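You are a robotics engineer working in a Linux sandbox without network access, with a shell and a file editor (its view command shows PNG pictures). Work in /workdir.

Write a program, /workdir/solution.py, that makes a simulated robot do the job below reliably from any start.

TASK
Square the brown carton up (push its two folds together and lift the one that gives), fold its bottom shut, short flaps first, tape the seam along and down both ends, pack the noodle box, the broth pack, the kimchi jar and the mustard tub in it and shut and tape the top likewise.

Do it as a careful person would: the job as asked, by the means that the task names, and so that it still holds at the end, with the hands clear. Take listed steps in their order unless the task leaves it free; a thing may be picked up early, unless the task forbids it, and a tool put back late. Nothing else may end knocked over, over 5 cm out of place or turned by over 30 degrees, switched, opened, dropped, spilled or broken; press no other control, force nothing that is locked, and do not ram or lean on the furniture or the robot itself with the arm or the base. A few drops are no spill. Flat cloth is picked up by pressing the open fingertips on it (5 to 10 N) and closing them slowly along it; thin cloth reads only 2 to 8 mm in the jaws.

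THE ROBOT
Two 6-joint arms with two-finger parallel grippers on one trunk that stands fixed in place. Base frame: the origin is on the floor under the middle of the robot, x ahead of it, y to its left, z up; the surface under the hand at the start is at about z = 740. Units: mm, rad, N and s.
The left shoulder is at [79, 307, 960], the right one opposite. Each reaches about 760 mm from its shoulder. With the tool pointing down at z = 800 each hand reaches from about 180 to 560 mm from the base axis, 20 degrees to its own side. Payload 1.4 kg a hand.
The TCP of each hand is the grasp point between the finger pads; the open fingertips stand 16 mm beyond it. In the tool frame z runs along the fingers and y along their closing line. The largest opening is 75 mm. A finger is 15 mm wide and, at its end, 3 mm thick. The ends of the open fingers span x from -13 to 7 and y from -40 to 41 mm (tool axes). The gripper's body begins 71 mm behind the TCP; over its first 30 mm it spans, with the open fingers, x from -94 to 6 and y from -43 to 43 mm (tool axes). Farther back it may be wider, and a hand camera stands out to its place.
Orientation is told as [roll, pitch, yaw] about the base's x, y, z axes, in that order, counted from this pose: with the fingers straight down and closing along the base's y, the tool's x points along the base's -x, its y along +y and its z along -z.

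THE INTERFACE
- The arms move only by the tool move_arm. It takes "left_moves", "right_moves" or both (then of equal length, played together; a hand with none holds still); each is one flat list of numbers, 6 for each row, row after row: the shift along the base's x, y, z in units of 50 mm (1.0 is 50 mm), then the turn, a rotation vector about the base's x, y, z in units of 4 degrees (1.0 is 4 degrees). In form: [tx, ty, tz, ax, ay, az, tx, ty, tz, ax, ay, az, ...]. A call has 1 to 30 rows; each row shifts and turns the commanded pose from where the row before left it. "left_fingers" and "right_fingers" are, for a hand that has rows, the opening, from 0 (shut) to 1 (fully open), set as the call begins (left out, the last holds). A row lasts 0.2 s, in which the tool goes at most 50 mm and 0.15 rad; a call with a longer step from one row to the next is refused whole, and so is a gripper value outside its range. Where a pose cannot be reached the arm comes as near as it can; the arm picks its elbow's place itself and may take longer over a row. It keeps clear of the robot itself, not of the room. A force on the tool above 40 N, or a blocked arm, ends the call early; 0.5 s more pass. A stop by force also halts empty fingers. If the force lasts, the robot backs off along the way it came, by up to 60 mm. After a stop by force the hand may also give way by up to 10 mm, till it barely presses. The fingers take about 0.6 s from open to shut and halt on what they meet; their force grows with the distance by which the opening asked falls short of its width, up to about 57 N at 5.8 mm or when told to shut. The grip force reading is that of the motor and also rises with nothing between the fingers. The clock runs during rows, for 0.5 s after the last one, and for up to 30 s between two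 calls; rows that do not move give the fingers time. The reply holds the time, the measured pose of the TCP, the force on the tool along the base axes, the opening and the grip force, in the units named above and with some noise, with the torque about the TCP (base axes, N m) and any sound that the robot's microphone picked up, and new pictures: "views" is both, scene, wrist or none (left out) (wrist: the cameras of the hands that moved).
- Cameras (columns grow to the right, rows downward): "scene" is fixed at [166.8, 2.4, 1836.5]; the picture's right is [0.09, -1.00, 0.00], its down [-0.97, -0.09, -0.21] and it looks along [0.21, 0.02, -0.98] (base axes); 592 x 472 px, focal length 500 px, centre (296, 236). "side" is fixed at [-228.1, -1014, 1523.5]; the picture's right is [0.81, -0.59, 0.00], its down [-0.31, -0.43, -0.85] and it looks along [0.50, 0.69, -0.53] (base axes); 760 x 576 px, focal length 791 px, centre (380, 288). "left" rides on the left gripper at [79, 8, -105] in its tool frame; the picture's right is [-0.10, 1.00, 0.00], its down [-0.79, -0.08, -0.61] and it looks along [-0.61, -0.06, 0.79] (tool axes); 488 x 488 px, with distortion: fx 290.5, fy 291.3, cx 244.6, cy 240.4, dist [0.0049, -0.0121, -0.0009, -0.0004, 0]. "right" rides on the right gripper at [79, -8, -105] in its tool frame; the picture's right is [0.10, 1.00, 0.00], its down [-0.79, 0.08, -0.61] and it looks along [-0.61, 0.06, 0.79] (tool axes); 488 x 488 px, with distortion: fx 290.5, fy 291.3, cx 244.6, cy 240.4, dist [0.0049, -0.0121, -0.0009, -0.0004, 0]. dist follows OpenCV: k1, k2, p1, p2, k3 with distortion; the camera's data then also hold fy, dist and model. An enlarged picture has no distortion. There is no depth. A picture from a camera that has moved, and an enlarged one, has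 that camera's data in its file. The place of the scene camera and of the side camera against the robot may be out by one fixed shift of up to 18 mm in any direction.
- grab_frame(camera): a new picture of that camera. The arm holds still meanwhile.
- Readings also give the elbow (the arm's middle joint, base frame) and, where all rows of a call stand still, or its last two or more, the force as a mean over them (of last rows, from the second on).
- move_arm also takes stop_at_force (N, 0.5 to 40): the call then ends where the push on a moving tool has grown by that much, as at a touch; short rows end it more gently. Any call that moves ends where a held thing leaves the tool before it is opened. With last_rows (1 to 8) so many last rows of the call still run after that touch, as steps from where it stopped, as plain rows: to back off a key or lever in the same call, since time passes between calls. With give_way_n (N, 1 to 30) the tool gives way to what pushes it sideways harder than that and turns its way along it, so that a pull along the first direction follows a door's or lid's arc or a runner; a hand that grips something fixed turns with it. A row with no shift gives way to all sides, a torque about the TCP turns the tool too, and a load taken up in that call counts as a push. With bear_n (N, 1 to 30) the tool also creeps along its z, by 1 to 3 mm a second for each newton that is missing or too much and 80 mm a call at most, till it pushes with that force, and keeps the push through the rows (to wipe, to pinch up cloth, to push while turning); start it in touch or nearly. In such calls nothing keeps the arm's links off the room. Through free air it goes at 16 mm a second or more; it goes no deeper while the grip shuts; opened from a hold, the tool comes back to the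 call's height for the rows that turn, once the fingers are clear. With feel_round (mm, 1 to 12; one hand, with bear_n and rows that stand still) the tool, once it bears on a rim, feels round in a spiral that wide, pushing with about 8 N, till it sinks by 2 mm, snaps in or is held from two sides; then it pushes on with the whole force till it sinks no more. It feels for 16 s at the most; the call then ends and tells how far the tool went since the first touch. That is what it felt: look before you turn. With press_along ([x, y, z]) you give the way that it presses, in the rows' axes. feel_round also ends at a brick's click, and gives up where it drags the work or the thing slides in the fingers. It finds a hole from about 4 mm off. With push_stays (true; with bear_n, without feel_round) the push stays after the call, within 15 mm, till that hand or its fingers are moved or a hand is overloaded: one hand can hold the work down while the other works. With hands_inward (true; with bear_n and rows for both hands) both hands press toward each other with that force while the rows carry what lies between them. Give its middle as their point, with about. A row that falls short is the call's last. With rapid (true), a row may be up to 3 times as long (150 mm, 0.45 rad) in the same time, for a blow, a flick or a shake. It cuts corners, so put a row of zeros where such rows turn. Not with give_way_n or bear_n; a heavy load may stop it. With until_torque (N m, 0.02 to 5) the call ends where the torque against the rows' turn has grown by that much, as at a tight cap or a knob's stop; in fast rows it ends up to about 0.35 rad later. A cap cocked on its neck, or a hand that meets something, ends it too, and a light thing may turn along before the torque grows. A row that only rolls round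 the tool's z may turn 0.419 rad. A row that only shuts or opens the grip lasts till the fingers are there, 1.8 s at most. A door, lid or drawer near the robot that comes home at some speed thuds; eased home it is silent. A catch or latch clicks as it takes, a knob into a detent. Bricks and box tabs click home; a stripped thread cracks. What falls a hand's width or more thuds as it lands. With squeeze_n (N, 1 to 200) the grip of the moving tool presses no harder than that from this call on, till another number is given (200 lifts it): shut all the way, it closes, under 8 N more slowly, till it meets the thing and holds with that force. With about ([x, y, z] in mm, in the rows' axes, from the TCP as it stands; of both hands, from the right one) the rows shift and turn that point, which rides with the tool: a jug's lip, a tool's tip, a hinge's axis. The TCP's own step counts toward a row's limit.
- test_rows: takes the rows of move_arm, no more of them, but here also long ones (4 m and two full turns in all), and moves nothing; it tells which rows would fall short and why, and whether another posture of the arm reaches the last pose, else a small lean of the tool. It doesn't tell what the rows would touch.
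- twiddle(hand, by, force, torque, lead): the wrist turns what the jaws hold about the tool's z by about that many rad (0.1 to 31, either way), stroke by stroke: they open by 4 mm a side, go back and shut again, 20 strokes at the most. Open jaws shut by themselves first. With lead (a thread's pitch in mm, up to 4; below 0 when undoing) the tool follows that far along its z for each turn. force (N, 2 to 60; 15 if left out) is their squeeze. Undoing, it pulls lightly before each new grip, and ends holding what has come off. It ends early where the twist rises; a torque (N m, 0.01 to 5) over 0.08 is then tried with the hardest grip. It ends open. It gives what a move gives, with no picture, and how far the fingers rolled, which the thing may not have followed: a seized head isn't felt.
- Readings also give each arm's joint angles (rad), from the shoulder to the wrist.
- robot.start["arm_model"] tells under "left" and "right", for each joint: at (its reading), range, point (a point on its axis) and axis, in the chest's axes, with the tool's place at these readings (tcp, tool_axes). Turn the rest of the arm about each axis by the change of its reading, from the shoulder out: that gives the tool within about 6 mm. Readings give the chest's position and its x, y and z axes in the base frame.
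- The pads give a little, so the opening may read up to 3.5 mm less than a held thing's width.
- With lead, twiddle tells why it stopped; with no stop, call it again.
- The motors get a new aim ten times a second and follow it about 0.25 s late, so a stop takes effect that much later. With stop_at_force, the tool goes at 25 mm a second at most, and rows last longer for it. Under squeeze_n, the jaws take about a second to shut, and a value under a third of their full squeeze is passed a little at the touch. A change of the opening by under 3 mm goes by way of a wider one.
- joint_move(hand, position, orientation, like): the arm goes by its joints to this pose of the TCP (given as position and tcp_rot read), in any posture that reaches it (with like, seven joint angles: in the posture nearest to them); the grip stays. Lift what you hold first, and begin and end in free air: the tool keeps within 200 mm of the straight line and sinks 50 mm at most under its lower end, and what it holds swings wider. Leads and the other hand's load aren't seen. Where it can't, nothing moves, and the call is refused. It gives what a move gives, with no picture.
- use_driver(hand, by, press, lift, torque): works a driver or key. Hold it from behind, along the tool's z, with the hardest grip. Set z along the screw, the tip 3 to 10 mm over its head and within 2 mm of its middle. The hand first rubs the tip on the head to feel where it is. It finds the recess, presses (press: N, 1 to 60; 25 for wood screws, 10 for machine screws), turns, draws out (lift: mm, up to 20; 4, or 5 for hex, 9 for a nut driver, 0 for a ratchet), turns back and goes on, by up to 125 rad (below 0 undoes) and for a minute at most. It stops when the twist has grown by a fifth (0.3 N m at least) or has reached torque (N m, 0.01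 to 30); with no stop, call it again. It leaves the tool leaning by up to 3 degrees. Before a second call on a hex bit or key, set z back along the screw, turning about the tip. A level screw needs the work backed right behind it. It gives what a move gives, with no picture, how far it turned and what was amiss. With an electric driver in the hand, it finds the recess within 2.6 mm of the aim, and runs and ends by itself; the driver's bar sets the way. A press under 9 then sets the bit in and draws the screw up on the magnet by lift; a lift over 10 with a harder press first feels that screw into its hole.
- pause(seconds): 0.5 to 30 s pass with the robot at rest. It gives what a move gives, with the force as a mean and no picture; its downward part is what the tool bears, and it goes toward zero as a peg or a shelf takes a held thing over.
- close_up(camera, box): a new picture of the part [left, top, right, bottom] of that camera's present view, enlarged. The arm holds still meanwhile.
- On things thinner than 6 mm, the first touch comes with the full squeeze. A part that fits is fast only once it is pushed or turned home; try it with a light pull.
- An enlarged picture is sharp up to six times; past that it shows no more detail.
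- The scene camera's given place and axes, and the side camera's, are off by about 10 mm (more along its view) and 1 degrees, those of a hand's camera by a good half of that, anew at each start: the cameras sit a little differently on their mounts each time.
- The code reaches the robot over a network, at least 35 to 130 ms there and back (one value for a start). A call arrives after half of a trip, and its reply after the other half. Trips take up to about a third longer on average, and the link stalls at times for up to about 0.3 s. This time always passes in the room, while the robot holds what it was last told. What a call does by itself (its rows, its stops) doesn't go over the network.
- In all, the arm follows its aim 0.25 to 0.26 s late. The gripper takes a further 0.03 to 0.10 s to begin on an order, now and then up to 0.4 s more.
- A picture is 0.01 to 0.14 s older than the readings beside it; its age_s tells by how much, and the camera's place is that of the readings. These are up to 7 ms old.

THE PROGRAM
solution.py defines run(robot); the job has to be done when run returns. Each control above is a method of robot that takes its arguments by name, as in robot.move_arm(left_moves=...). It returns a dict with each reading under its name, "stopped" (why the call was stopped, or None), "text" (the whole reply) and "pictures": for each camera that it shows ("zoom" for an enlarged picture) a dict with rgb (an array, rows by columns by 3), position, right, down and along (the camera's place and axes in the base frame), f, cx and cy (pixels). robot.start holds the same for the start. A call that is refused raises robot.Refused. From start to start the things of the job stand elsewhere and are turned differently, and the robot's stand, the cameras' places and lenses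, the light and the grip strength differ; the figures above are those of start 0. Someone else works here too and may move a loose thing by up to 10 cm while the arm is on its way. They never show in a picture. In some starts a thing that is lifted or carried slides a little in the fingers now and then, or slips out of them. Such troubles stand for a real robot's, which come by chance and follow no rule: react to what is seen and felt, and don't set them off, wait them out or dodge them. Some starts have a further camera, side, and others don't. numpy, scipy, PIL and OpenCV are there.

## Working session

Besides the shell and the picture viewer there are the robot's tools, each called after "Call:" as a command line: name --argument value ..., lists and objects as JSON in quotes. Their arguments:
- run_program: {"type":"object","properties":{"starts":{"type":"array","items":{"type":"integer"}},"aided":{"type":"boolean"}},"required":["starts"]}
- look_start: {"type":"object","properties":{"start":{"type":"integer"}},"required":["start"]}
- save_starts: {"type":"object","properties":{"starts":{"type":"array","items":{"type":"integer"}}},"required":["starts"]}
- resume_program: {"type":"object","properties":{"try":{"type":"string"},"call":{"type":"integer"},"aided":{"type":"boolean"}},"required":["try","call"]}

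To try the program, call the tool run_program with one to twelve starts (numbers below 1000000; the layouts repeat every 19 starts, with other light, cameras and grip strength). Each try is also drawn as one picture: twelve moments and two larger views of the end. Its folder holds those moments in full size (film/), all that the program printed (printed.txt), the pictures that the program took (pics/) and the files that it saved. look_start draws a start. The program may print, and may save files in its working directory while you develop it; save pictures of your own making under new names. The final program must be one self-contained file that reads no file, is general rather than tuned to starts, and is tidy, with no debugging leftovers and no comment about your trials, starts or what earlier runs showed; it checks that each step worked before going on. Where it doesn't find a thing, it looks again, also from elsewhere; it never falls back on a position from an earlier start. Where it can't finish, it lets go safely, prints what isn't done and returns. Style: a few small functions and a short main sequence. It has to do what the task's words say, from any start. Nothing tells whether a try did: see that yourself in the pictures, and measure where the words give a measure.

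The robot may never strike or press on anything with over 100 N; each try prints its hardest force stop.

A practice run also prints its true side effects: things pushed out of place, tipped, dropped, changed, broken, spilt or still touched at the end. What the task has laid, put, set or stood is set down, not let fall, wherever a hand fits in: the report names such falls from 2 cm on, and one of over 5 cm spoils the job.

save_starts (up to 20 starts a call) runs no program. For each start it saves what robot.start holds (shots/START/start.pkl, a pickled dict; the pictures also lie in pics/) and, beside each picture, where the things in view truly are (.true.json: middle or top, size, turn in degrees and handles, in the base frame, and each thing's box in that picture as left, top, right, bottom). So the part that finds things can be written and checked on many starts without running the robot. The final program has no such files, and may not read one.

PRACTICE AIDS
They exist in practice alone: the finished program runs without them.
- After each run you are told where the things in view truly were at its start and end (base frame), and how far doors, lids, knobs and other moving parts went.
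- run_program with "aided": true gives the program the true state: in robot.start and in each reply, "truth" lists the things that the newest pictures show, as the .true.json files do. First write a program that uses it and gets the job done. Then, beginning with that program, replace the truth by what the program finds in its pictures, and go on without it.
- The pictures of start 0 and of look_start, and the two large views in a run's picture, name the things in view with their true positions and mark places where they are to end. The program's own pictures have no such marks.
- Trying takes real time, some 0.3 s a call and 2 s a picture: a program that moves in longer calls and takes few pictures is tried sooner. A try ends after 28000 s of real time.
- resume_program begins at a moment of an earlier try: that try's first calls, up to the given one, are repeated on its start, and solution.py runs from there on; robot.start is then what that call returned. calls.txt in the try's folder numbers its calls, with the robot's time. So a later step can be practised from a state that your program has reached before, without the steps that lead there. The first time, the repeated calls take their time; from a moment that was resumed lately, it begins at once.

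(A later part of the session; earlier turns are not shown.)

```bash
cd /workdir && cat src/main.py src/tape.py
```

```text
# ---------------------------------------------------------------- the job

TRIES = 6


def back_off(scene):
    """After a mishap: set down what is still held, and take the hands up and away."""
    scene.rig.pause(1)
    for hand in scene.rig.hands:
        if hand.holds and hand.width > 15:
            put_back(hand) if hand.holds in GROCERIES else scene.gun.put_down()
        elif hand.holds in scene.things:
            scene.fallen[hand.holds] = Frame(*hand.where()[:2])
        elif hand.holds == 'tape gun':
            scene.gun.fell()
        hand.holds, hand.weight = None, 0
        if not hand.parked:
            hand.relax()
            hand.grip(max(hand.width + 12, 30))
            hand.leave(-45 * hand.axes[:, 2], speed=100)
            hand.go(*hand.rise(TABLE + scene.shape.size[2] + 60))
    scene.things.update({name: None for name in scene.fallen if name in scene.things})
    scene.rig.park()


def worked(scene, step, *args):
    try:
        step(scene, *args)
        return True
    except (Failed, scene.rig.robot.Refused) as mishap:
        print('Mishap:', mishap)
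        return False


def attempt(scene, step, *args):
    """Do a step; after a mishap, back off and give False."""
    if worked(scene, step, *args):
        return True
    check(any(worked(scene, back_off) for _ in range(4)), 'the hands could not back off')
    return False


def persist(scene, step, *args):
    """Do a step that checks itself; if it fails, look again and repeat it."""
    for _ in range(TRIES):
        if attempt(scene, step, *args):
            return
        if scene.station:
            scene.find_carton()
    raise Failed('it failed %d times' % TRIES)


def change(scene, after, step, *args):
    """Do a step till the carton is seen in the state that it should leave it in."""
    before = scene.state
    for _ in range(TRIES):
        scene.find_carton(*((after, before) if attempt(scene, step, *args) else (before, after)))
        if scene.state is after:
            return
    raise Failed('the carton stayed as it was')


def survey(scene):
    """Place the scene camera, and find the carton, the groceries, the table's limits and the tape gun."""
    scene.place_camera()
    scene.look()
    flat = scene.view.find(FLAT, scene.carton, 300)
    check(flat, 'the flat carton is not in sight')
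    scene.carton = Frame(*flat.origin[:2], flat.azimuth)
    scene.find_limits()
    scene.find_decoys()
    scene.mark_bare(FLAT, scene.carton)
    scene.find_groceries()
    scene.gun = Gun(scene)
    choose_station(scene)


JOB = [('find the things', persist, survey),
       ('square the carton up', change, lying(UPTURNED), square_up),
       ('stand it bottom up', change, standing(UPTURNED + FLAP), stand_up, UPTURNED),
       ('fold the short bottom flaps', persist, fold_short_flaps, UPTURNED),
       ('fold the long bottom flaps', persist, fold_long_flaps, UPTURNED),
       ('tape the bottom', persist, tape, UPTURNED, 6),
       ('turn the carton over', turn_over),
       *[('pack the ' + name, persist, pack, name) for name in PACKING],
       ('fold the short top flaps', persist, fold_short_flaps, UPRIGHT),
       ('fold the long top flaps', persist, fold_long_flaps, UPRIGHT),
       ('tape the top', persist, tape, UPRIGHT, 9),
       ('put the tape gun back', persist, put_gun_back)]


def run(robot):
    scene = Scene(Rig(robot))
    for k, (_, driver, *step) in enumerate(JOB):
        try:
            driver(scene, *step)
        except (Failed, robot.Refused) as mishap:
            print('Stopped, as %s. Not done: %s.' % (mishap, ', '.join(words for words, *_ in JOB[k:])))
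            worked(scene, back_off)
            return


# ---------------------------------------------------------------- taping

class Gun:
    """The tape gun. Its frame starts in the handle, with its length toward the roller."""

    ROLL, ROLLER, WEIGHT_AT, HALF_WIDTH, RADIUS = vec(130, 26, 0), vec(234, -35, 29), vec(118, 10, 29), 23, 10
    CARRY = vec(25, 0, 27), DOWN
    REVERSED = vec(45, 0, 27), aim(-Z, X)
    WORK = vec(50, 0, 27), aim(vec(0.4, 0, -1), X)

    def __init__(self, scene):
        self.scene, self.hand, self.grip, self.strip, self.lost = scene, scene.rig.right, None, None, False
        self.place = self.home = self.search(Frame(scene.edge.at(150)[0], scene.carton.origin[1] - 300))
        self.hand.go(*self.hand.rise(960))

    def search(self, near):
        _, found = self.scene.search(self.hand, [GUN], [near.moved(a, b) for b in (0, -120, 120) for a in (0, 120)])
        check(found, 'the tape gun is not in sight')
        return found

    def sight(self, grip, above):
        """Look at the gun from above a grip; gives how far it lies from where it was thought to lie."""
        hand, place = self.hand, self.place
        hand.go(*hand.route(place.world(grip[0]) + above * Z, place.axes @ grip[1], TABLE + 27 + above, TCP), jaws=OPENING)
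        seen = self.scene.close_view(hand).find(GUN, place, 130, 20, 3) or self.search(place)
        self.place = Frame(*seen.origin[:2], seen.azimuth, np.clip(seen.origin[2], TABLE - 2, TABLE + 8))
        return seen.distance(place)

    def seize(self, grip):
        """Close in on the handle by the hand's camera and grip it."""
        hand = self.hand
        check([self.sight(grip, above) for above in (75, 75, 40)][-1] < 15, 'the tape gun is not where it was')
        if self.grip is None and self.place.distance(self.home) > 35:
            self.home = self.place
        hand.go(self.lying(self.place, grip, 0), jaws=50, speed=80)
        hand.grip(0, rows=5, squeeze_n=200)
        check(17 < hand.width < 27, 'the fingers missed the tape gun')
        self.grip, self.strip = grip, None
        hand.holds, hand.weight, hand.centre = 'tape gun', 3.8, grip[1].T @ (self.WEIGHT_AT - grip[0])

    def lying(self, place, grip, lift):
        P = place.world(grip[0]) + lift * Z
        return self.hand.pose(P, self.hand.leaned(P, place.axes @ grip[1], TCP), point=TCP)

    def release(self):
        """Set the gun down at its place."""
        hand, place = self.hand, self.place
        hand.go(self.lying(place, self.grip, 12), speed=120)
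        hand.weight = 0
        hand.go(self.lying(place, self.grip, -1), speed=40)
        hand.grip(60)
        hand.holds = None
        hand.go(self.lying(place, self.grip, 100))

    def lay(self, goal, grip=CARRY):
        """Shift the gun just above the table, and turn it about its roll, mostly toward the end of the way."""
        self.seize(grip)
        start, self.place = self.place, Frame(*goal.origin[:2], goal.azimuth, self.place.origin[2])
        first, last = start.moved(*self.ROLL), self.place.moved(*self.ROLL)
        way = [first.toward(last, t).moved(by=(last.azimuth - first.azimuth) * (t * t - t)) for t in np.linspace(0, 1, 8)]
        self.hand.go(*[self.lying(roll.moved(*-self.ROLL), grip, 14) for roll in way], speed=120)
        self.release()

    def recover(self):
        """Find the gun if it has fallen, and bring it to the ready place with the grip that the wrist can reach."""
        if self.lost:
            ready = self.ready_place()
            self.place = self.search(self.place.moved(*self.WEIGHT_AT[:2] / 2)).facing(ready.azimuth + 30, 360)
            twist = self.place.azimuth - azimuth_of(self.place.origin - SHOULDER['right'])
            self.lay(ready, self.REVERSED if twist > 95 else self.CARRY)
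            self.lost = False

    def ready_place(self):
        """Where the gun must lie for the wrist to grip it the other way round, as taping needs."""
        x, y, _ = self.home.world(self.ROLL) - SHOULDER['right']
        y = min(y + 30, self.scene.station.origin[1] - SHOULDER['right'][1] - 260)
        x = min(x, np.sqrt(480 ** 2 - y ** 2))
        return Frame(*SHOULDER['right'][:2] + (x, y), azimuth_of((x, y)) + 66).moved(*-self.ROLL)

    def take(self):
        """Pick the gun up for taping."""
        self.recover()
        ready = self.ready_place()
        if self.place.distance(ready) < 40:
            self.sight(self.WORK, 75)
        if self.place.distance(ready) > 40 or not -8 < self.place.azimuth - ready.azimuth < 25:
            self.lay(ready)
        self.seize(self.WORK)
        self.hand.go(self.lying(self.place, self.WORK, 60), self.lying(self.place, self.WORK, 150), speed=150)

    def put_down(self):
        """Take the gun away from the strip that it was laying, if any, and lay it in its place."""
        if self.strip:
            self.hand.go(self.strip.waiting())
            self.hand.go(*self.hand.swing(self.lying(self.place, self.grip, 150)))
        self.release()
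        self.hand.go(*self.hand.rise(930))

    def fell(self):
        """The gun has left the fingers, and will be looked for below where it was."""
        self.place = Frame(*self.hand.where(self.hand.centre)[:2], self.place.azimuth).moved(*-self.WEIGHT_AT[:2])
        self.lost = True


class Strip:
    """One strip of tape, laid by feel. Places are the roller's: along the seam, across it and above the flaps' hinges."""

    END, TOP, DEPTH = OUTER_LONG / 2 + Gun.RADIUS, CARD + Gun.RADIUS, -48

    def __init__(self, gun, seam):
        self.hand, self.seam, self.tilt, self.drift = gun.hand, seam, 25, ZERO
        self.rips, self.attached = 0, False
        self.roller = Gun.WORK[1].T @ (Gun.ROLLER - Gun.WORK[0])

    def where(self):
        return self.seam.local(self.hand.where(self.roller))

    def axes(self, tilt):
        """The tool's axes with the gun standing on the seam, its handle leaning ahead by a tilt."""
        self.tilt, along = tilt, self.seam.along
        length, side = -cos(tilt) * Z - sin(tilt) * along, sin(tilt) * Z - cos(tilt) * along
        return np.column_stack([length, side, np.cross(length, side)]) @ Gun.WORK[1]

    def aim(self, place, tilt, push=ZERO):
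        return self.hand.pose(self.seam.world(place), self.axes(tilt), self.seam.axes @ push, self.roller)

    def waiting(self):
        return self.aim(vec(-60, 190, 1030 - self.seam.origin[2]), 25)

    def go(self, *steps, speed=70):
        self.hand.go(*[self.aim(vec(*place), tilt) for *place, tilt in steps], speed=speed)

    def feel(self, place, tilt, push, tries=6):
        return self.seam.local(self.hand.bear(self.seam.world(place), self.axes(tilt), self.seam.axes @ push, self.roller, tries))

    def gauge(self, inward, face):
        """Ease off a face of the carton whose place is known, and correct the roller's place in the hand by it."""
        self.hand.go(self.aim(self.where() - self.drift, self.tilt, 2 * inward), speed=60)
        error = np.clip((self.where() - face) @ inward, -22, 22) * inward
        self.roller = self.roller - self.hand.axes.T @ self.seam.axes @ error

    def listen(self):
        """The tape rips off the roll once for each two centimetres that stick; True where it was heard to snap."""
        heard = [sound for sound in self.hand.rig.listen() if sound in ('rip', 'snap')]
        self.rips += heard.count('rip')
        self.attached = heard[-1] == 'rip' if heard else self.attached
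        return 'snap' in heard

    def roll(self, steps, inward, force):
        """Roll through places on a face of the carton, pressing on it."""
        start = self.where()
        self.drift = level(self.drift, inward)
        for *place, tilt in steps:
            place = self.where() + level(place - self.where(), inward)
            self.hand.go(self.aim(place - self.drift, tilt, force * inward), speed=60)
            self.drift = np.clip(self.drift + level(self.where() - place, inward) / 2, -15, 15)
            check(abs((self.where() - start) @ inward) < 30, 'the tape gun ran off the carton')
            check(not self.listen() or self.where()[2] < -30, 'the tape tore')

    def stick(self, steps, inward, force, enough):
        """Roll till enough tape has stuck, if need be again a little to either side."""
        for sidestep in (0, 9, -18):
            if sidestep:
                *first, tilt = steps[0]
                off, self.seam = self.where() - 14 * inward, self.seam.moved(b=sidestep)
                self.go((*off - self.drift, self.tilt), (*off + level(first - off, inward) - self.drift, tilt))
                self.roll(steps[:1], inward, force)
            self.roll(steps, inward, force)
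            if self.rips >= enough:
                self.rips = 0
                return
        raise Failed('the tape did not stick')

    def line_up(self):
        """Find the seam: touch the top beside it, and then the long wall twice with the end of the roller."""
        self.go((-72, 52, 75, 18), (-72, 52, 42, 18), speed=180)
        self.feel(vec(-72, 52, 28), 18, -6 * Z)
        self.gauge(-Z, self.TOP * Z)
        touches, beside = [], 150
        self.go((-72, 52, 35, 18), (-72, beside, 35, 20), speed=180)
        for along in (-72, 55):
            self.go((along, beside, -18, 20), speed=200)
            touches.append(self.feel(vec(along, beside - 16, -18), 20, -2.5 * Y, 5))
            beside = touches[-1][1] + 26
            self.go((along, beside, -18, 20))
        wall = Frame(*self.seam.world(np.mean(touches, 0))[:2], self.seam.azimuth + azimuth_of(touches[1] - touches[0]), self.seam.origin[2])
        self.seam = wall.moved(wall.local(self.seam.origin)[0], -Gun.HALF_WIDTH - OUTER_SHORT / 2)

    def up_first_end(self):
        self.go((-165, 125, -18, 12), (-165, 0, self.DEPTH, 10), speed=180)
        self.feel(vec(-140, 0, self.DEPTH), 10, 2.5 * X)
        self.stick([(0, 0, z, 10) for z in (self.DEPTH, *np.linspace(self.DEPTH + 1, -9, 5))], X, 6.5, 2)
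        self.gauge(X, -self.END * X)

    def onto_top(self):
        self.go((-130, 0, -5, 10), (-128, 0, 26, 14), (-99, 0, 26, 18), (-99, 0, 15, 18))
        self.drift = ZERO
        self.along_top(-99, -99, -86, -72, enough=2)

    def along_top(self, *places, enough=1):
        self.stick([(along, 0, 0, np.interp(along, (-30, 55), (18, 43))) for along in places], -Z, 6.5, enough)

    def down_last_end(self):
        self.gauge(-Z, self.TOP * Z)
        self.go((103, 0, 26, 47), (143, 0, 26, 50), (143, 0, -12, 50))
        self.drift = np.clip(self.where() - (143, 0, -12), -10, 10)
        self.feel(vec(126, 0, -12) - self.drift, 50, -1.5 * X, 5)
        self.roll([(0, 0, -13, 50)], -X, 3.5)
        self.stick([(0, 0, z, 50) for z in (*np.linspace(-13, self.DEPTH, 4), self.DEPTH)], -X, 6, 2)

    def cut(self):
        """Tip the gun onto its blade till the tape is heard to snap."""
        for tilt in (44, 36, 28, 20):
            if self.attached:
                self.roll([(0, 0, self.DEPTH, tilt)], -X, 4)

    def withdraw(self):
        """Take the gun off whichever face it is on, and up."""
        place = self.where()
        off = place + 18 * unit(np.r_[place[:2] * (abs(place[:2]) > (100, 80)), 1])
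        self.go((*off, self.tilt), (*off[:2], max(off[2], 30), self.tilt), (*place[:2], max(off[2], 70), min(self.tilt, 35)), speed=100)


def hold_both_flaps(hand, seam):
    """Press both long flaps shut, one with each finger; gives the push that must be aimed for to hold the carton."""
    R = aim(slant(-seam.along, 42), seam.along)
    hand.go(*hand.swing(hand.pose(seam.at(20, 0, 110), R)), jaws=OPENING)
    hand.go(*[hand.pose(seam.at(20, 0, z), R, -push * Z) for z, push in ((55, 0), (25, 5), (12, 10))], speed=60)
    push = -(22 - np.clip(hand.read('force')[2] - 13, 0, 14)) * Z
    hand.go(hand.pose(seam.at(20), R, push), jaws=41, speed=25)
    check(-12 < seam.local(hand.where())[2] < 16, 'the long flaps would not shut')
    return push


def change_hold(hand, seam, push):
    """Take the hand off the seam and out of the gun's way; gives the aims that then hold the carton behind the gun."""
    R, P = aim(slant(-seam.along, 42), seam.along), seam.at(-35, -36)
    ways = (turn(Z, azimuth) @ X for azimuth in range(-95, -40, 5))
    Q = next((Q for Q in (aim(slant(way, 46), -way) for way in ways) if hand.reaches(P, Q)), R)
    hand.go(hand.pose(seam.at(20), R), hand.pose(seam.at(20, 0, 35), R), hand.pose(seam.at(0, -90, 40), Q), speed=120)
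    return [hand.pose(P + 25 * Z, Q), hand.pose(P + 2 * Z, Q), hand.pose(P, Q, 3 * seam.along + push)]


def lay_strip(rig, strip):
    """Up one end, along the top and down the other end, while the left hand holds the carton."""
    push = hold_both_flaps(rig.left, strip.seam)
    strip.line_up()
    rig.listen()
    strip.up_first_end()
    strip.onto_top()
    hold = change_hold(rig.left, strip.seam, push)
    for first in (-57, -15, 27):
        strip.along_top(first, first + 14, first + 28)
    rig.left.go(*hold, speed=60)
    strip.along_top(68, 82, 97)
    strip.down_last_end()
    strip.cut()


def tape(scene, height, squeeze):
    """Turn the carton so that the gun's handle will pass the left arm, and tape its seam."""
    turn_to(scene, height, azimuth_of(SHOULDER['left'] - scene.station.origin) + 17, squeeze)
    rig, gun, shut = scene.rig, scene.gun, standing(height + CARD)
    scene.state = shut + folded(height, 49, 49)
    gun.take()
    gun.strip = strip = Strip(gun, scene.carton.moved(z=height))
    rig.right.go(*rig.right.swing(strip.waiting()), speed=150)
    try:
        lay_strip(rig, strip)
    finally:
        strip.withdraw()
        rig.left.relax()
        rig.left.go(*rig.left.rise(TABLE + height + 75), jaws=OPENING, speed=100)
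        rig.park(rig.left)
    check(strip.listen() or not strip.attached, 'the tape was not cut')
    persist(scene, put_gun_aside)
    scene.find_carton(shut)
    check(scene.is_shut(), 'the flaps did not stay shut')


def put_gun_aside(scene):
    gun = scene.gun
    gun.put_down() if gun.hand.holds else gun.recover()


def put_gun_back(scene):
    gun = scene.gun
    gun.recover()
    gun.lay(gun.home)
    gun.sight(gun.CARRY, 75)
    scene.rig.park()
    check(gun.place.distance(gun.home) < 25 and abs(gun.place.azimuth - gun.home.azimuth) < 15, 'the tape gun is not back in its place')
```

```bash
cd /workdir && cat src/scene.py src/goods.py
```

```text
LONG, SHORT, WALL, FLAP, CARD = 220.0, 150.0, 112.0, 75.0, 3.5
OUTER_LONG, OUTER_SHORT = LONG + 2 * CARD, SHORT + 2 * CARD
UPRIGHT, UPTURNED = WALL + CARD, WALL + FLAP


def sheared(parts, way, angles):
    """One state of the carton: its shapes when it is out of square by these angles."""
    return [Shape([part + np.outer(part @ way, X) * np.tan(deg * RAD) for part in parts], 180, 'brown', 0.8, 'brown', 'not brown')
            for deg in angles]


def lying(height):
    """The carton on its side; height: from its far end to the hinges of the flaps at its near end."""
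    return sheared([block(OUTER_LONG, height + FLAP, OUTER_SHORT)], -Z, (-3, 1, 5, 10))


def standing(height):
    return sheared([block(OUTER_LONG, OUTER_SHORT, height)], Y, (-3, 0, 3, 6, 9, 13))


def folded(height, *angles):
    """The carton with its short flaps in and its far and near long flap bent in by these angles."""
    flaps = [np.array([(a, side * (OUTER_SHORT / 2 - r * sin(deg)), height + r * cos(deg))
                       for a in (-OUTER_LONG / 2, OUTER_LONG / 2) for r in (0, FLAP)]) for side, deg in zip((-1, 1), angles)]
    return sheared([block(OUTER_LONG, OUTER_SHORT, height), *flaps], Y, (-3, 2, 7))


def toppled(shape):
    """How a thing may look on its side, with its top ahead; and for each look the turn that tips it so."""
    turns = [turn(Y, 90) @ turn(Z, by) for by in ([0] if shape.period == 1 else [0, 90])]
    parts = [(shape.parts[0] - shape.size[2] / 2 * Z) @ tip.T for tip in turns]
    return {Shape([part - part[:, 2].min() * Z], 180, shape.colour, shape.share): tip for part, tip in zip(parts, turns)}


def finger(side, width):
    """The end of a finger, in the tool's frame."""
    ends = ((5, 17, 2.5), (-7, 17, 2.5), (5, -10, 7.5), (-31, -10, 7.5), (5, -24, 12.5), (-44, -24, 12.5))
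    return np.array([(x, side * (width / 2 + y), z) for x, z, thick in ends for y in (0, thick)])


FLAT, = sheared([block(365, 261, 9)], Z, [0])
GROCERIES = {'noodle box': Shape([block(150, 48, 34)], 180, 'pale', 0.6),
             'broth pack': Shape([block(56, 40, 64)], 180, 'blue', 0.5),
             'kimchi jar': Shape([drum(54, 60)], 1, 'red', 0.15),
             'mustard tub': Shape([drum(46, 40)], 1, 'yellow', 0.15)}
GUN = Shape([block(129, 21, 26, vec(7.5, 0, 16)), drum(72, 1, vec(130, 26, 54))], 360, 'red', 0.7, 'red', 'not red')
DROOP = vec(9, -8, 0)  # how far the tips of level hands hang back from their readings
PLATFORM = Zone(Frame(10, 0), 300, 860, 124, margin=4)
MAP = np.stack(np.broadcast_arrays(np.arange(0, 900, 5.0)[:, None], np.arange(-750, 650, 5.0), TABLE), -1)


def fingertip_offset(view, poses):
    """How far from these poses of the shut hands a picture shows their fingertips."""
    tips = np.vstack([finger(-1, 0), finger(1, 0)])
    rough, _ = view.slide(*view.outline([p + tips @ R.T for p, R in poses]), grid(48, 48, 3), 'grey', 2)
    fits = [view.fit([tips], p + rough, R, vec(15, 15, 0.01, 0.01, 0.01, 3), 12, 'grey', 'not grey') for p, R in poses]
    offsets = [seen - p for (seen, _, support), (p, _) in zip(fits, poses) if support > 0.4]
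    check(offsets, 'the fingertips are not in sight')
    return np.mean(offsets, 0)


class Scene:
    """What the cameras have shown: the groceries still on the table, the carton, and where there is bare table."""

    def __init__(self, rig):
        self.rig, self.shift, self.view = rig, ZERO, None
        self.things, self.fallen, self.errors, self.fetches = dict.fromkeys(GROCERIES), {}, {}, Counter()
        self.carton, self.state, self.shape = Frame(400, -200, 90), [FLAT], FLAT
        self.bare = np.zeros(MAP.shape[:2], bool)
        self.leaflet = self.edge = self.station = self.decoys = self.room = self.gun = None

    def look(self):
        """A new picture from the scene camera, with the arms out of the way."""
        self.rig.park()
        self.view = View(self.rig.picture('scene'), self.shift)
        if self.decoys is not None:
            self.view.ignore(self.decoys)

    def close_view(self, hand):
        """A picture from a hand's camera, which is placed by where it shows the open fingers."""
        hand.sync()
        view, p = View(self.rig.picture(hand.side)), hand.where(TCP)
        fingers = [finger(side, hand.width) - 8 * Z for side in (-1, 1)]
        seen, _, support = view.fit(fingers, p - hand.axes @ hand.mount, hand.axes, vec(12, 12, 12, 0.01, 0.01, 0.01), 14, 'dark', 'light')
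        if support > 0.48:
            hand.mount = (p - seen) @ hand.axes
        view.origin = view.origin + hand.axes @ hand.mount
        return view

    def search(self, hand, shapes, places):
        """Look for a thing with a hand's camera from above each of these places; gives the shape that fits and its place."""
        for place in places:
            out = hand.outward(place.origin)
            P = SHOULDER[hand.side] + out * min((place.origin - SHOULDER[hand.side]) @ out - 40, 380)
            hand.go(*hand.route(P, aim(place.origin - P, -out), P[2]), jaws=OPENING)
            view = self.close_view(hand)
            fits = [(*view.rate(shape, place, 200, 25, 3, doubt=0.5), shape) for shape in shapes]
            found, support, shape = max(fits, key=lambda fit: fit[1] + 0.08 * (fit[2] is shapes[0]))
            if support > 0.35:
                return shape, Frame(*found.origin[:2], found.azimuth).facing(place.azimuth, shape.period)
        return None, None

    def match_carton(self, state):
        """How badly the scene picture fits the carton in a state; and the shape and place that fit best."""
        def fitted(shape, guess):
            found, _ = self.view.match(shape, guess, 1, 0.01)
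            return self.view.misfit(shape, found), shape, Frame(*found.origin[:2], found.azimuth)

        fits, azimuth = [fitted(state[0], self.carton)], self.carton.azimuth
        if fits[0][0] > 3:
            guesses = [guess.facing(azimuth) for guess, _ in self.view.guesses(state[0], self.carton.origin, 200)]
            guesses += [guess.moved(by=azimuth - guess.azimuth) for guess in guesses[:1]]
            fits += [fitted(state[0], guess) for guess in guesses if abs(guess.azimuth - azimuth) < 65]
        place = min(fits, key=lambda fit: fit[0])[2]
        return min((fitted(shape, place) for shape in state), key=lambda fit: fit[0])

    def find_carton(self, likely=None, *others):
        """Look for the carton in its last state, or in a likely one unless another fits clearly better."""
        states = [likely or self.state, *others]
        for _ in range(2):
            self.look()
            fits = [self.match_carton(state) for state in states]
            best = int(np.argmin([fit[0] + 0.5 * (k > 0) for k, fit in enumerate(fits)]))
            if fits[best][0] < 8.5:
                self.state, (_, self.shape, self.carton) = states[best], fits[best]
                self.find_groceries()
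                return self.carton
        raise Failed('the carton is not in any shape that it should have')

    def is_shut(self):
        """Whether the last picture shows the carton's top as one even face, without a dark gap."""
        light = self.view.sample('lightness', self.view.project(self.carton.moved(z=self.shape.size[2]).world(grid(90, 50, 10))[None]))
        return np.ptp(np.percentile(light, (3, 97))) < 0.8

    def find_inside(self, shape, place):
        """Where near a place a thing stands in the carton, by the far edges of its top; or None."""
        def fitted(by):
            points, normals = self.view.outline([place.moved(by=by).world(shape.parts[0])])
            top = points[:, 2] > place.origin[2] + shape.size[2] - 1
            return self.view.slide(points[top], normals[top], grid(36, 24, 1.5) @ self.carton.axes.T, shape.colour, 1.2)

        offset, share = max(map(fitted, (0, -3, 3, -6, 6)), key=lambda fit: fit[1])
        return place.origin + offset if share > 0.3 else None

    def find_groceries(self):
        """Note where the scene picture shows groceries and bare table; a hidden or unmoved thing keeps its last place."""
        self.bare |= self.view.sample('table', self.view.project(MAP)) > 0.5
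        for name, last in self.things.items():
            found = self.view.find(GROCERIES[name], last or Frame(430, 130), 150 if last else 330)
            if found and name not in self.fallen and (name != 'noodle box' or self.leaflet.local(found.origin)[0] < 60):
                self.things[name] = last if last and last.distance(found) < 18 else Frame(*found.origin[:2], found.azimuth)
                self.mark_bare(GROCERIES[name], found)
        self.room = 5 * distance_transform_edt(self.bare)

    def mark_bare(self, shape, place):
        self.bare |= np.all(abs(place.local(MAP))[..., :2] < shape.size[:2] / 2 + 6, -1)

    def room_at(self, points):
        """How far these points are from the table's edge and from things that are no part of the job."""
        cells = np.round((points - MAP[0, 0])[:, :2] / 5).astype(int)
        return self.room[tuple(np.clip(cells, 0, np.array(self.bare.shape) - 1).T)].min()

    def place_camera(self):
        """Correct the scene camera's height by the flat carton's size, and its place by where it shows the fingertips."""
        self.look()
        flat = self.view.find(FLAT, self.carton, 300, depth=40)
        check(flat, 'the flat carton is not in sight')
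        self.shift = self.shift + (TABLE - flat.origin[2]) * Z

        def profile(hand, height):
            P = vec(max(flat.origin[0], 380), flat.origin[1] + 25 + 75 * hand.sign, height)
            out = hand.outward(P)
            return hand.pose(P, aim(slant(out, 68), hand.sign * np.cross(Z, out)))

        self.rig.gather(profile, [940], 0, 0)
        self.rig.both(profile, [860])
        view = View(self.rig.picture('scene'), self.shift)
        poses = [(hand.where(TCP), hand.axes) for hand in self.rig.hands]
        self.rig.both(profile, [940])
        self.shift = self.shift - fingertip_offset(view, poses) - DROOP

    def find_decoys(self):
        """Note what else than the flat carton looks brown."""
        brown = np.maximum(self.view.masks['brown'], self.view.masks['tape'])
        corners = self.view.project(self.carton.world(block(*FLAT.size + (20, 20, 0))))
        cv2.fillConvexPoly(brown, cv2.convexHull(corners.astype(np.int32)), 0)
        self.decoys = cv2.dilate(cv2.morphologyEx(brown, cv2.MORPH_OPEN, np.ones((2, 2))), np.ones((5, 5))) > 0

    def find_limits(self):
        """Find the foot of the leaflet behind the flat carton, and the table's near edge."""
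        x, y, _ = self.carton.origin
        pixels, xs, ys = self.view.project(MAP), MAP[:, 0, 0], MAP[0, :, 1]
        table = self.view.sample('table', pixels)
        ended = (uniform_filter1d(table + self.view.sample('brown', pixels), 3, axis=0) < 0.3) & (xs > x + 100)[:, None]
        right, left = (np.median(xs[ended.argmax(0)][abs(ys - y - side) < 60]) - 5 for side in (-100, 50))
        self.leaflet = Frame((left + right) / 2, y - 25, np.clip(azimuth_of((150, right - left)), -9, 9))
        beside = (table > 0.5) & (abs(ys - y) < 400)
        self.edge = self.leaflet.moved(np.percentile(self.leaflet.local(MAP[beside])[:, 0], 0.5))


# ---------------------------------------------------------------- handling the groceries

def filled(*parts):
    """The corners of convex parts and points between them."""
    return np.unique(np.vstack([(part + (part[:, None] - part) * k / 3).reshape(-1, 3) for part in parts for k in (0, 1)]), axis=0)


HAND_BODY = filled(block(102, 86, 23, vec(-47, 0, -85)), block(34, 50, 34, vec(80, 0, -139)), block(70, 70, 100, vec(-44, 0, -230)))
OPEN_FINGERS = np.vstack([filled(finger(side, OPENING)[1::2]) for side in (-1, 1)] + [block(101, 124, 10, vec(-45, 0, -62))])
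OPEN_HAND = np.vstack([HAND_BODY, OPEN_FINGERS])
GRIP_DEPTH, SQUEEZE, CARRY_HEIGHT, RIM = 19, 45, 875, TABLE + UPRIGHT + FLAP

# Where each thing goes: toward the robot from the carton's middle, the height of what it stands on, how far it may be
# off along and across the carton, the azimuth of the hand's camera, and the earlier thing that shows how the hand errs.
# Last, the fingertips' way in, along the carton and above the table: the hand is nearly as long as the carton, so each
# of its ends enters by a sidestep. The tall stacks stand in the middle, where the short flaps pass them.
Berth = namedtuple('Berth', 'across floor play camera like way')
PACKING = {'noodle box': Berth(-20, 8, (25, 9), -90, None, [(0, 155), (-16, 135), (-16, 105), (14, 98), (14, 58), (0, 55)]),
           'broth pack': Berth(40, 4, (9, 8), 180, 'noodle box', [(0, 180), (0, 97), (0, 70)]),
           'kimchi jar': Berth(-20, 42, (5, 12), -90, 'noodle box', [(0, 180), (-16, 145), (-16, 110), (0, 104)]),
           'mustard tub': Berth(40, 68, (8, 12), 180, 'broth pack', [(0, 160), (0, 115)])}


def footprint(name, place):
    length, width, _ = GROCERIES[name].size
    if GROCERIES[name].period == 1:
        return place.world(np.vstack([drum(length * k / 2, 0)[::2] for k in range(3)]))
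    return place.world(np.array([(a, b, 0) for a in np.linspace(-0.5, 0.5, 11) * length for b in np.linspace(-0.5, 0.5, 4) * width]))


def obstacles(scene, but):
    """The carton, the robot's platform and the groceries other than one."""
    zones = [PLATFORM, Zone(scene.carton, *scene.shape.size)]
    for name, place in scene.things.items():
        if name != but and place:
            length, width, height = GROCERIES[name].size
            round_one = GROCERIES[name].period == 1
            zones.append(Zone(place, 0, 0, height, width / 2) if round_one else Zone(place, length, width, height))
    return zones


def grasps(name, leans=(0,), rolls=(0,)):
    """Ways to grip a thing from above, each as its awkwardness, the fingertips' place and the tool's axes in its frame."""
    length, _, height = GROCERIES[name].size
    step = 20 if GROCERIES[name].period == 1 else 180 if length > OPENING else 90
    return [(lean / 10 + abs(roll) / 2, (height - GRIP_DEPTH - lean / 5) * Z,
             turn(Z, azimuth) @ turn(Y, -lean) @ turn(X, roll) @ DOWN)
            for lean, roll, azimuth in product(leans, rolls, range(0, 360, step))]


def tipping_grasps(name, look, tip):
    """Pairs of grasps: of a thing on its side, and of the same thing once a quarter turn of the hand has stood it up."""
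    pairs = []
    for end, lean, roll in product((0, 180), (45, 38, 52), (0, 180)):
        R, awkward = turn(Y, lean) @ turn(Z, roll) @ DOWN, abs(lean - 45) / 10
        ways = (look.size[2], turn(Z, end) @ R), (GROCERIES[name].size[2], tip.T @ R)
        pairs.append([(awkward, height / 2 * Z + 5 * Q[:, 2], Q) for height, Q in ways])
    return pairs


def effort(scene, hand, zones, place, grasp, margin=0):
    """How awkward a grasp is at a place, by its lean and by what the hand comes near; infinite where it cannot be made."""
    awkward, P, R = grasp[0], place.world(grasp[1]), place.axes @ grasp[2]
    if not hand.reaches(P, R, margin=margin):
        return np.inf
    points = P + (OPEN_HAND - TIP) @ R.T
    gap = min(points[:, 2].min() - TABLE, *[zone.gap(points) - margin for zone in zones])
    behind = (scene.leaflet.local(points) @ vec(1, 0, -0.45)).max()
    return np.inf if gap < 3 else awkward + max(15 - gap, 0) / 2 + np.clip(behind + margin + 15, 0, 50) / 5


def packing_grasp(scene, name, place, margin=0):
    """The best upright grasp of the right hand that suits the thing's place in the carton, or None."""
    zones, choices = obstacles(scene, name), grasps(name)[1::2] if name == 'broth pack' else grasps(name)
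    costs = [effort(scene, scene.rig.right, zones, place, grasp, margin) for grasp in choices]
    return choices[np.argmin(costs)] if min(costs) < 6 else None


def room_for(scene, name, zones, place):
    """How much bare table a thing would have round it at a place."""
    points = footprint(name, place)
    return min(scene.room_at(points), min(zone.gap(points) for zone in zones) - 6, PLATFORM.gap(points) - 45)


def plan_move(scene, name, drawback, pairs=None):
    """The best free place to which the left hand can bring a thing, and its grasp before and after; or None."""
    hand, start, zones = scene.rig.left, scene.things[name], obstacles(scene, name)
    pairs = pairs or [(grasp, grasp) for grasp in grasps(name, range(0, 51, 10), (0, -10, 10))]
    picks = [(effort(scene, hand, zones, start, first), first, last) for first, last in pairs]
    picks = sorted((pick for pick in picks if pick[0] < np.inf), key=lambda pick: pick[0])[:12]
    best = (np.inf, None)
    spots = sorted(product(range(200, 640, 12), range(-60, 420, 12)), key=lambda spot: start.distance(Frame(*spot)))
    for spot, by in product(spots if picks else [], sorted(range(-90, 91, 15), key=abs)):
        place = Frame(*spot, start.azimuth + by)
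        way = start.distance(place) / 60 + abs(by) / 60 + max(norm(place.origin[:2] - SHOULDER['left'][:2]) - 440, 0) / 20
        if way + picks[0][0] >= best[0]:
            continue
        room = room_for(scene, name, zones, place)
        way += drawback(place) + max(24 - room, 0) / 2 if room > 9 else np.inf
        for cost, first, last in picks:
            if way + cost < best[0]:
                cost += way + effort(scene, hand, zones, place, last) - last[0]
                best = min(best, (cost, (place, first, last)), key=lambda plan: plan[0])
    return best[1]


def locate(scene, name):
    """Where a thing stands. The left hand goes looking for one that is hidden or has fallen, and stands it up if it lies."""
    if scene.things[name] is None:
        usual, places = GROCERIES[name], [Frame(x, scene.carton.origin[1] + y) for y in (260, 430) for x in (380, 560, 260)]
        looks = toppled(usual) if name in scene.fallen and usual.size[0] < OPENING else {}
        shape, scene.things[name] = scene.search(scene.rig.left, [usual, *looks], [scene.fallen.get(name, places[0]), *places])
        check(shape, 'the %s is not in sight' % name)
        if shape in looks:
            scene.fallen[name] = scene.things[name]
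            move_aside(scene, name, lambda place: 0, shape, tipping_grasps(name, shape, looks[shape]))
        scene.fallen.pop(name, None)
        scene.rig.park()
    return scene.things[name]


def pick_up(scene, hand, name, grasp, height, look=None):
    """Close in on a thing by the hand's camera, till two looks agree, and grip it."""
    shape, place = look or GROCERIES[name], scene.things[name]

    def behind(distance):
        R = place.axes @ grasp[2]
        P = place.world(grasp[1]) - distance * R[:, 2]
        return P, hand.leaned(P, R)

    hand.go(*hand.route(*behind(70), height), jaws=OPENING)
    for radius, share, distances in ((130, 1, (70, 32)), (45, 1, [32]), (45, 0.7, [32]), (45, 0.5, [32])):
        seen = scene.close_view(hand).find(shape, place, radius, 20, 3, doubt=0.75 if shape.colour == 'blue' else 0.5)
        scene.things[name] = seen and Frame(*seen.origin[:2], seen.azimuth)
        check(seen and seen.distance(place) < 45 and abs(seen.azimuth - place.azimuth) < 20, 'the %s is not where it was' % name)
        hand.table, agreed = np.clip(seen.origin[2], TABLE - 1, TABLE + 10), seen.distance(place) < 6 and len(distances) == 1
        place = place.toward(Frame(*seen.origin[:2], seen.azimuth, hand.table), share)
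        hand.go(*[hand.pose(*behind(distance)) for distance in distances], speed=90)
        if agreed:
            break
    check(hand.go(hand.pose(*behind(0)), stop_at_force=12) or hand.where()[2] < behind(8)[0][2], 'the fingers landed on the %s' % name)
    take_hold(hand, name, behind(0))


def take_hold(hand, name, source):
    hand.holds, hand.source = name, source
    hand.grip(0, rows=7, squeeze_n=SQUEEZE)
    check(abs(hand.width - GROCERIES[name].size[:2]).min() < 7, 'the fingers missed the %s' % name)


def let_go(hand, drop, highest=np.inf):
    """Lower what a hand holds till it stands, which it should within a drop, and open the jaws a little."""
    check(hand.width > 25, 'the %s slipped out of the fingers' % hand.holds)
    check(hand.lower(drop, 4)[2] < highest, 'the %s would not go down to its place' % hand.holds)
    hand.grip(hand.width + 10, rows=3)
    hand.holds = None


def put_back(hand):
    """Set what a hand holds down where it was picked up."""
    P, R = hand.source
    hand.go(*hand.route(P + 12 * Z, R, max(hand.where()[2], RIM + 80)), speed=120)
    let_go(hand, 40)


def move_aside(scene, name, drawback, look=None, pairs=None):
    """Bring a thing elsewhere with the left hand: just above the table where the way is free, else over what stands on it."""
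    hand, start, zones = scene.rig.left, locate(scene, name), obstacles(scene, name)
    plan = plan_move(scene, name, drawback, pairs)
    check(plan, 'there is no room to move the %s' % name)
    place, first, last = plan
    pick_up(scene, hand, name, first, CARRY_HEIGHT, look)
    way = [start.toward(place, k / 6) for k in range(7)]
    P, R = place.world(last[1]) + (hand.table - TABLE + 12) * Z, place.axes @ last[2]
    if first is last and all(room_for(scene, name, zones, at) > 9 and effort(scene, hand, zones, at, last) < 9 for at in way[1:-1]):
        aims = [hand.pose(at.world(last[1]) + (hand.table - TABLE + 22) * Z, at.axes @ last[2]) for at in way[1:]]
        hand.go(*hand.rise(P[2] + 10), *aims, hand.pose(P, R), speed=120)
    else:
        hand.go(*hand.route(P, R, P[2] + 70), speed=150)
    let_go(hand, 40)
    scene.things[name] = place
    hand.leave(-45 * R[:, 2], speed=100)
    hand.go(*hand.rise(CARRY_HEIGHT))
    scene.find_carton()


def make_room(scene, name, drawback, crowds, keep=()):
    """As long as a thing cannot be moved, clear the others out of ever wider zones."""
    for zones in crowds:
        if plan_move(scene, name, drawback):
            return
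        clear(scene, zones, [*keep, name])


def clear(scene, zones, keep=(), within=0):
    """Move the groceries that stand in or close to these zones, if possible to where they will not be in the way again."""
    def gap(name, place, zones):
        return min(zone.gap(footprint(name, place)) for zone in zones)

    def drawback(place):
        return np.inf if gap(name, place, zones + [turning_zone(scene)]) < 10 else 4 * (gap(name, place, [handover_zone(scene)]) < 10)

    for name in sorted(scene.things, key=lambda name: -locate(scene, name).origin[1]):
        if name not in keep and gap(name, scene.things[name], zones) <= within:
            crowds = [zones + [Zone(scene.things[name], *GROCERIES[name].size[:2], margin=margin)] for margin in (45, 90)]
            make_room(scene, name, drawback, crowds, keep)
            persist(scene, move_aside, name, drawback)


def turning_zone(scene):
    return Zone(scene.station, 0, 0, margin=165)


def handover_zone(scene, margin=0):
    return Zone(scene.station.moved(205, 50), 90, 170, margin=margin)


def bring_near(scene, name):
    """Have the left hand bring a thing to where the right one can grip it for packing."""
    def drawback(place):
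        if place.origin[1] > 200 or place.distance(scene.things[name]) < 20 or not packing_grasp(scene, name, place):
            return np.inf
        return next((8 - margin for margin in (8, 4) if packing_grasp(scene, name, place, margin)), 10)

    around = Zone(locate(scene, name), *GROCERIES[name].size[:2], margin=60)
    make_room(scene, name, drawback, [[handover_zone(scene)], [handover_zone(scene, 30)], [handover_zone(scene, 60), around]])
    move_aside(scene, name, drawback)


def find_packed(scene, name):
    berth = PACKING[name]
    return scene.find_inside(GROCERIES[name], scene.carton.moved(0, berth.across, berth.floor))


def in_carton(scene, name):
    """The tool's axes for packing a thing, and the point of the tool under that thing."""
    return aim(-Z, scene.carton.moved(by=PACKING[name].camera - 90).along), TIP + (GROCERIES[name].size[2] - GRIP_DEPTH) * Z


def fetch(scene, name):
    """Pick a thing up with the right hand and carry it over the carton; after two failures, from another place."""
    turn_to(scene, UPRIGHT, 90, 9, leeway=4)
    scene.fetches[name] += 1
    if scene.fetches[name] % 3 == 0:
        bring_near(scene, name)
    for _ in range(2):
        if not packing_grasp(scene, name, locate(scene, name)):
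            bring_near(scene, name)
    hand, grasp = scene.rig.right, packing_grasp(scene, name, scene.things[name])
    check(grasp, 'the right hand cannot grip the %s' % name)
    pick_up(scene, hand, name, grasp, RIM + 35)
    R, foot = in_carton(scene, name)
    hand.go(*hand.route(scene.carton.at(0, PACKING[name].across / 2, UPRIGHT + 45) - scene.errors[name], R, RIM + 25, foot), speed=150)


def take_again(scene, name, seen):
    """Grip a thing that stands in the carton, and lift it a little."""
    hand, (R, foot) = scene.rig.right, in_carton(scene, name)
    P = seen - scene.errors[name] + (hand.table - TABLE) * Z
    hand.go(*hand.route(P + 30 * Z, R, RIM + 15, foot), jaws=GROCERIES[name].size[int(name == 'noodle box')] + 15)
    hand.go(hand.pose(P, R, point=foot), stop_at_force=12)
    take_hold(hand, name, (hand.where(), R))
    hand.shift(20 * Z, speed=60)


def stow(scene, name):
    """Lower a thing to its berth, let go, and look how far from the hand's readings it stands."""
    hand, berth, (R, foot) = scene.rig.right, PACKING[name], in_carton(scene, name)
    way = [scene.carton.at(along, berth.across, hand.table - TABLE + z) - scene.errors[name] for along, z in berth.way]
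    way = [P for P in way[:-1] if P[2] < hand.where()[2] + 15] + way[-1:]
    hand.go(*[hand.pose(P, hand.leaned(P, R)) for P in way], speed=80)
    standing = hand.table + berth.floor + (foot - TIP)[2]
    let_go(hand, hand.where()[2] - standing + 25, standing + 24)
    scene.things.pop(name, None)
    left_at = hand.where(foot)
    hand.go(*hand.rise(RIM + 35), speed=120)
    scene.find_carton()
    seen = find_packed(scene, name)
    if seen is not None:
        change = (seen - left_at - scene.errors[name]) * (1, 1, 0)
        scene.errors[name] = scene.errors[name] + change - 0.5 * (change @ R[:, 0]) * R[:, 0]


def pack(scene, name):
    """Put a thing into the carton, look where it came to stand, and set that right; one that fell in is set down anew."""
    berth = PACKING[name]
    scene.errors.setdefault(name, scene.errors.get(berth.like, ZERO))
    if name in scene.things and (scene.things[name] or find_packed(scene, name) is None):
        fetch(scene, name)
        stow(scene, name)
    for _ in range(3):
        seen = find_packed(scene, name)
        if seen is None or name not in scene.things and np.all(abs(scene.carton.local(seen)[:2] - (0, berth.across)) < berth.play):
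            return
        take_again(scene, name, seen)
        stow(scene, name)
```

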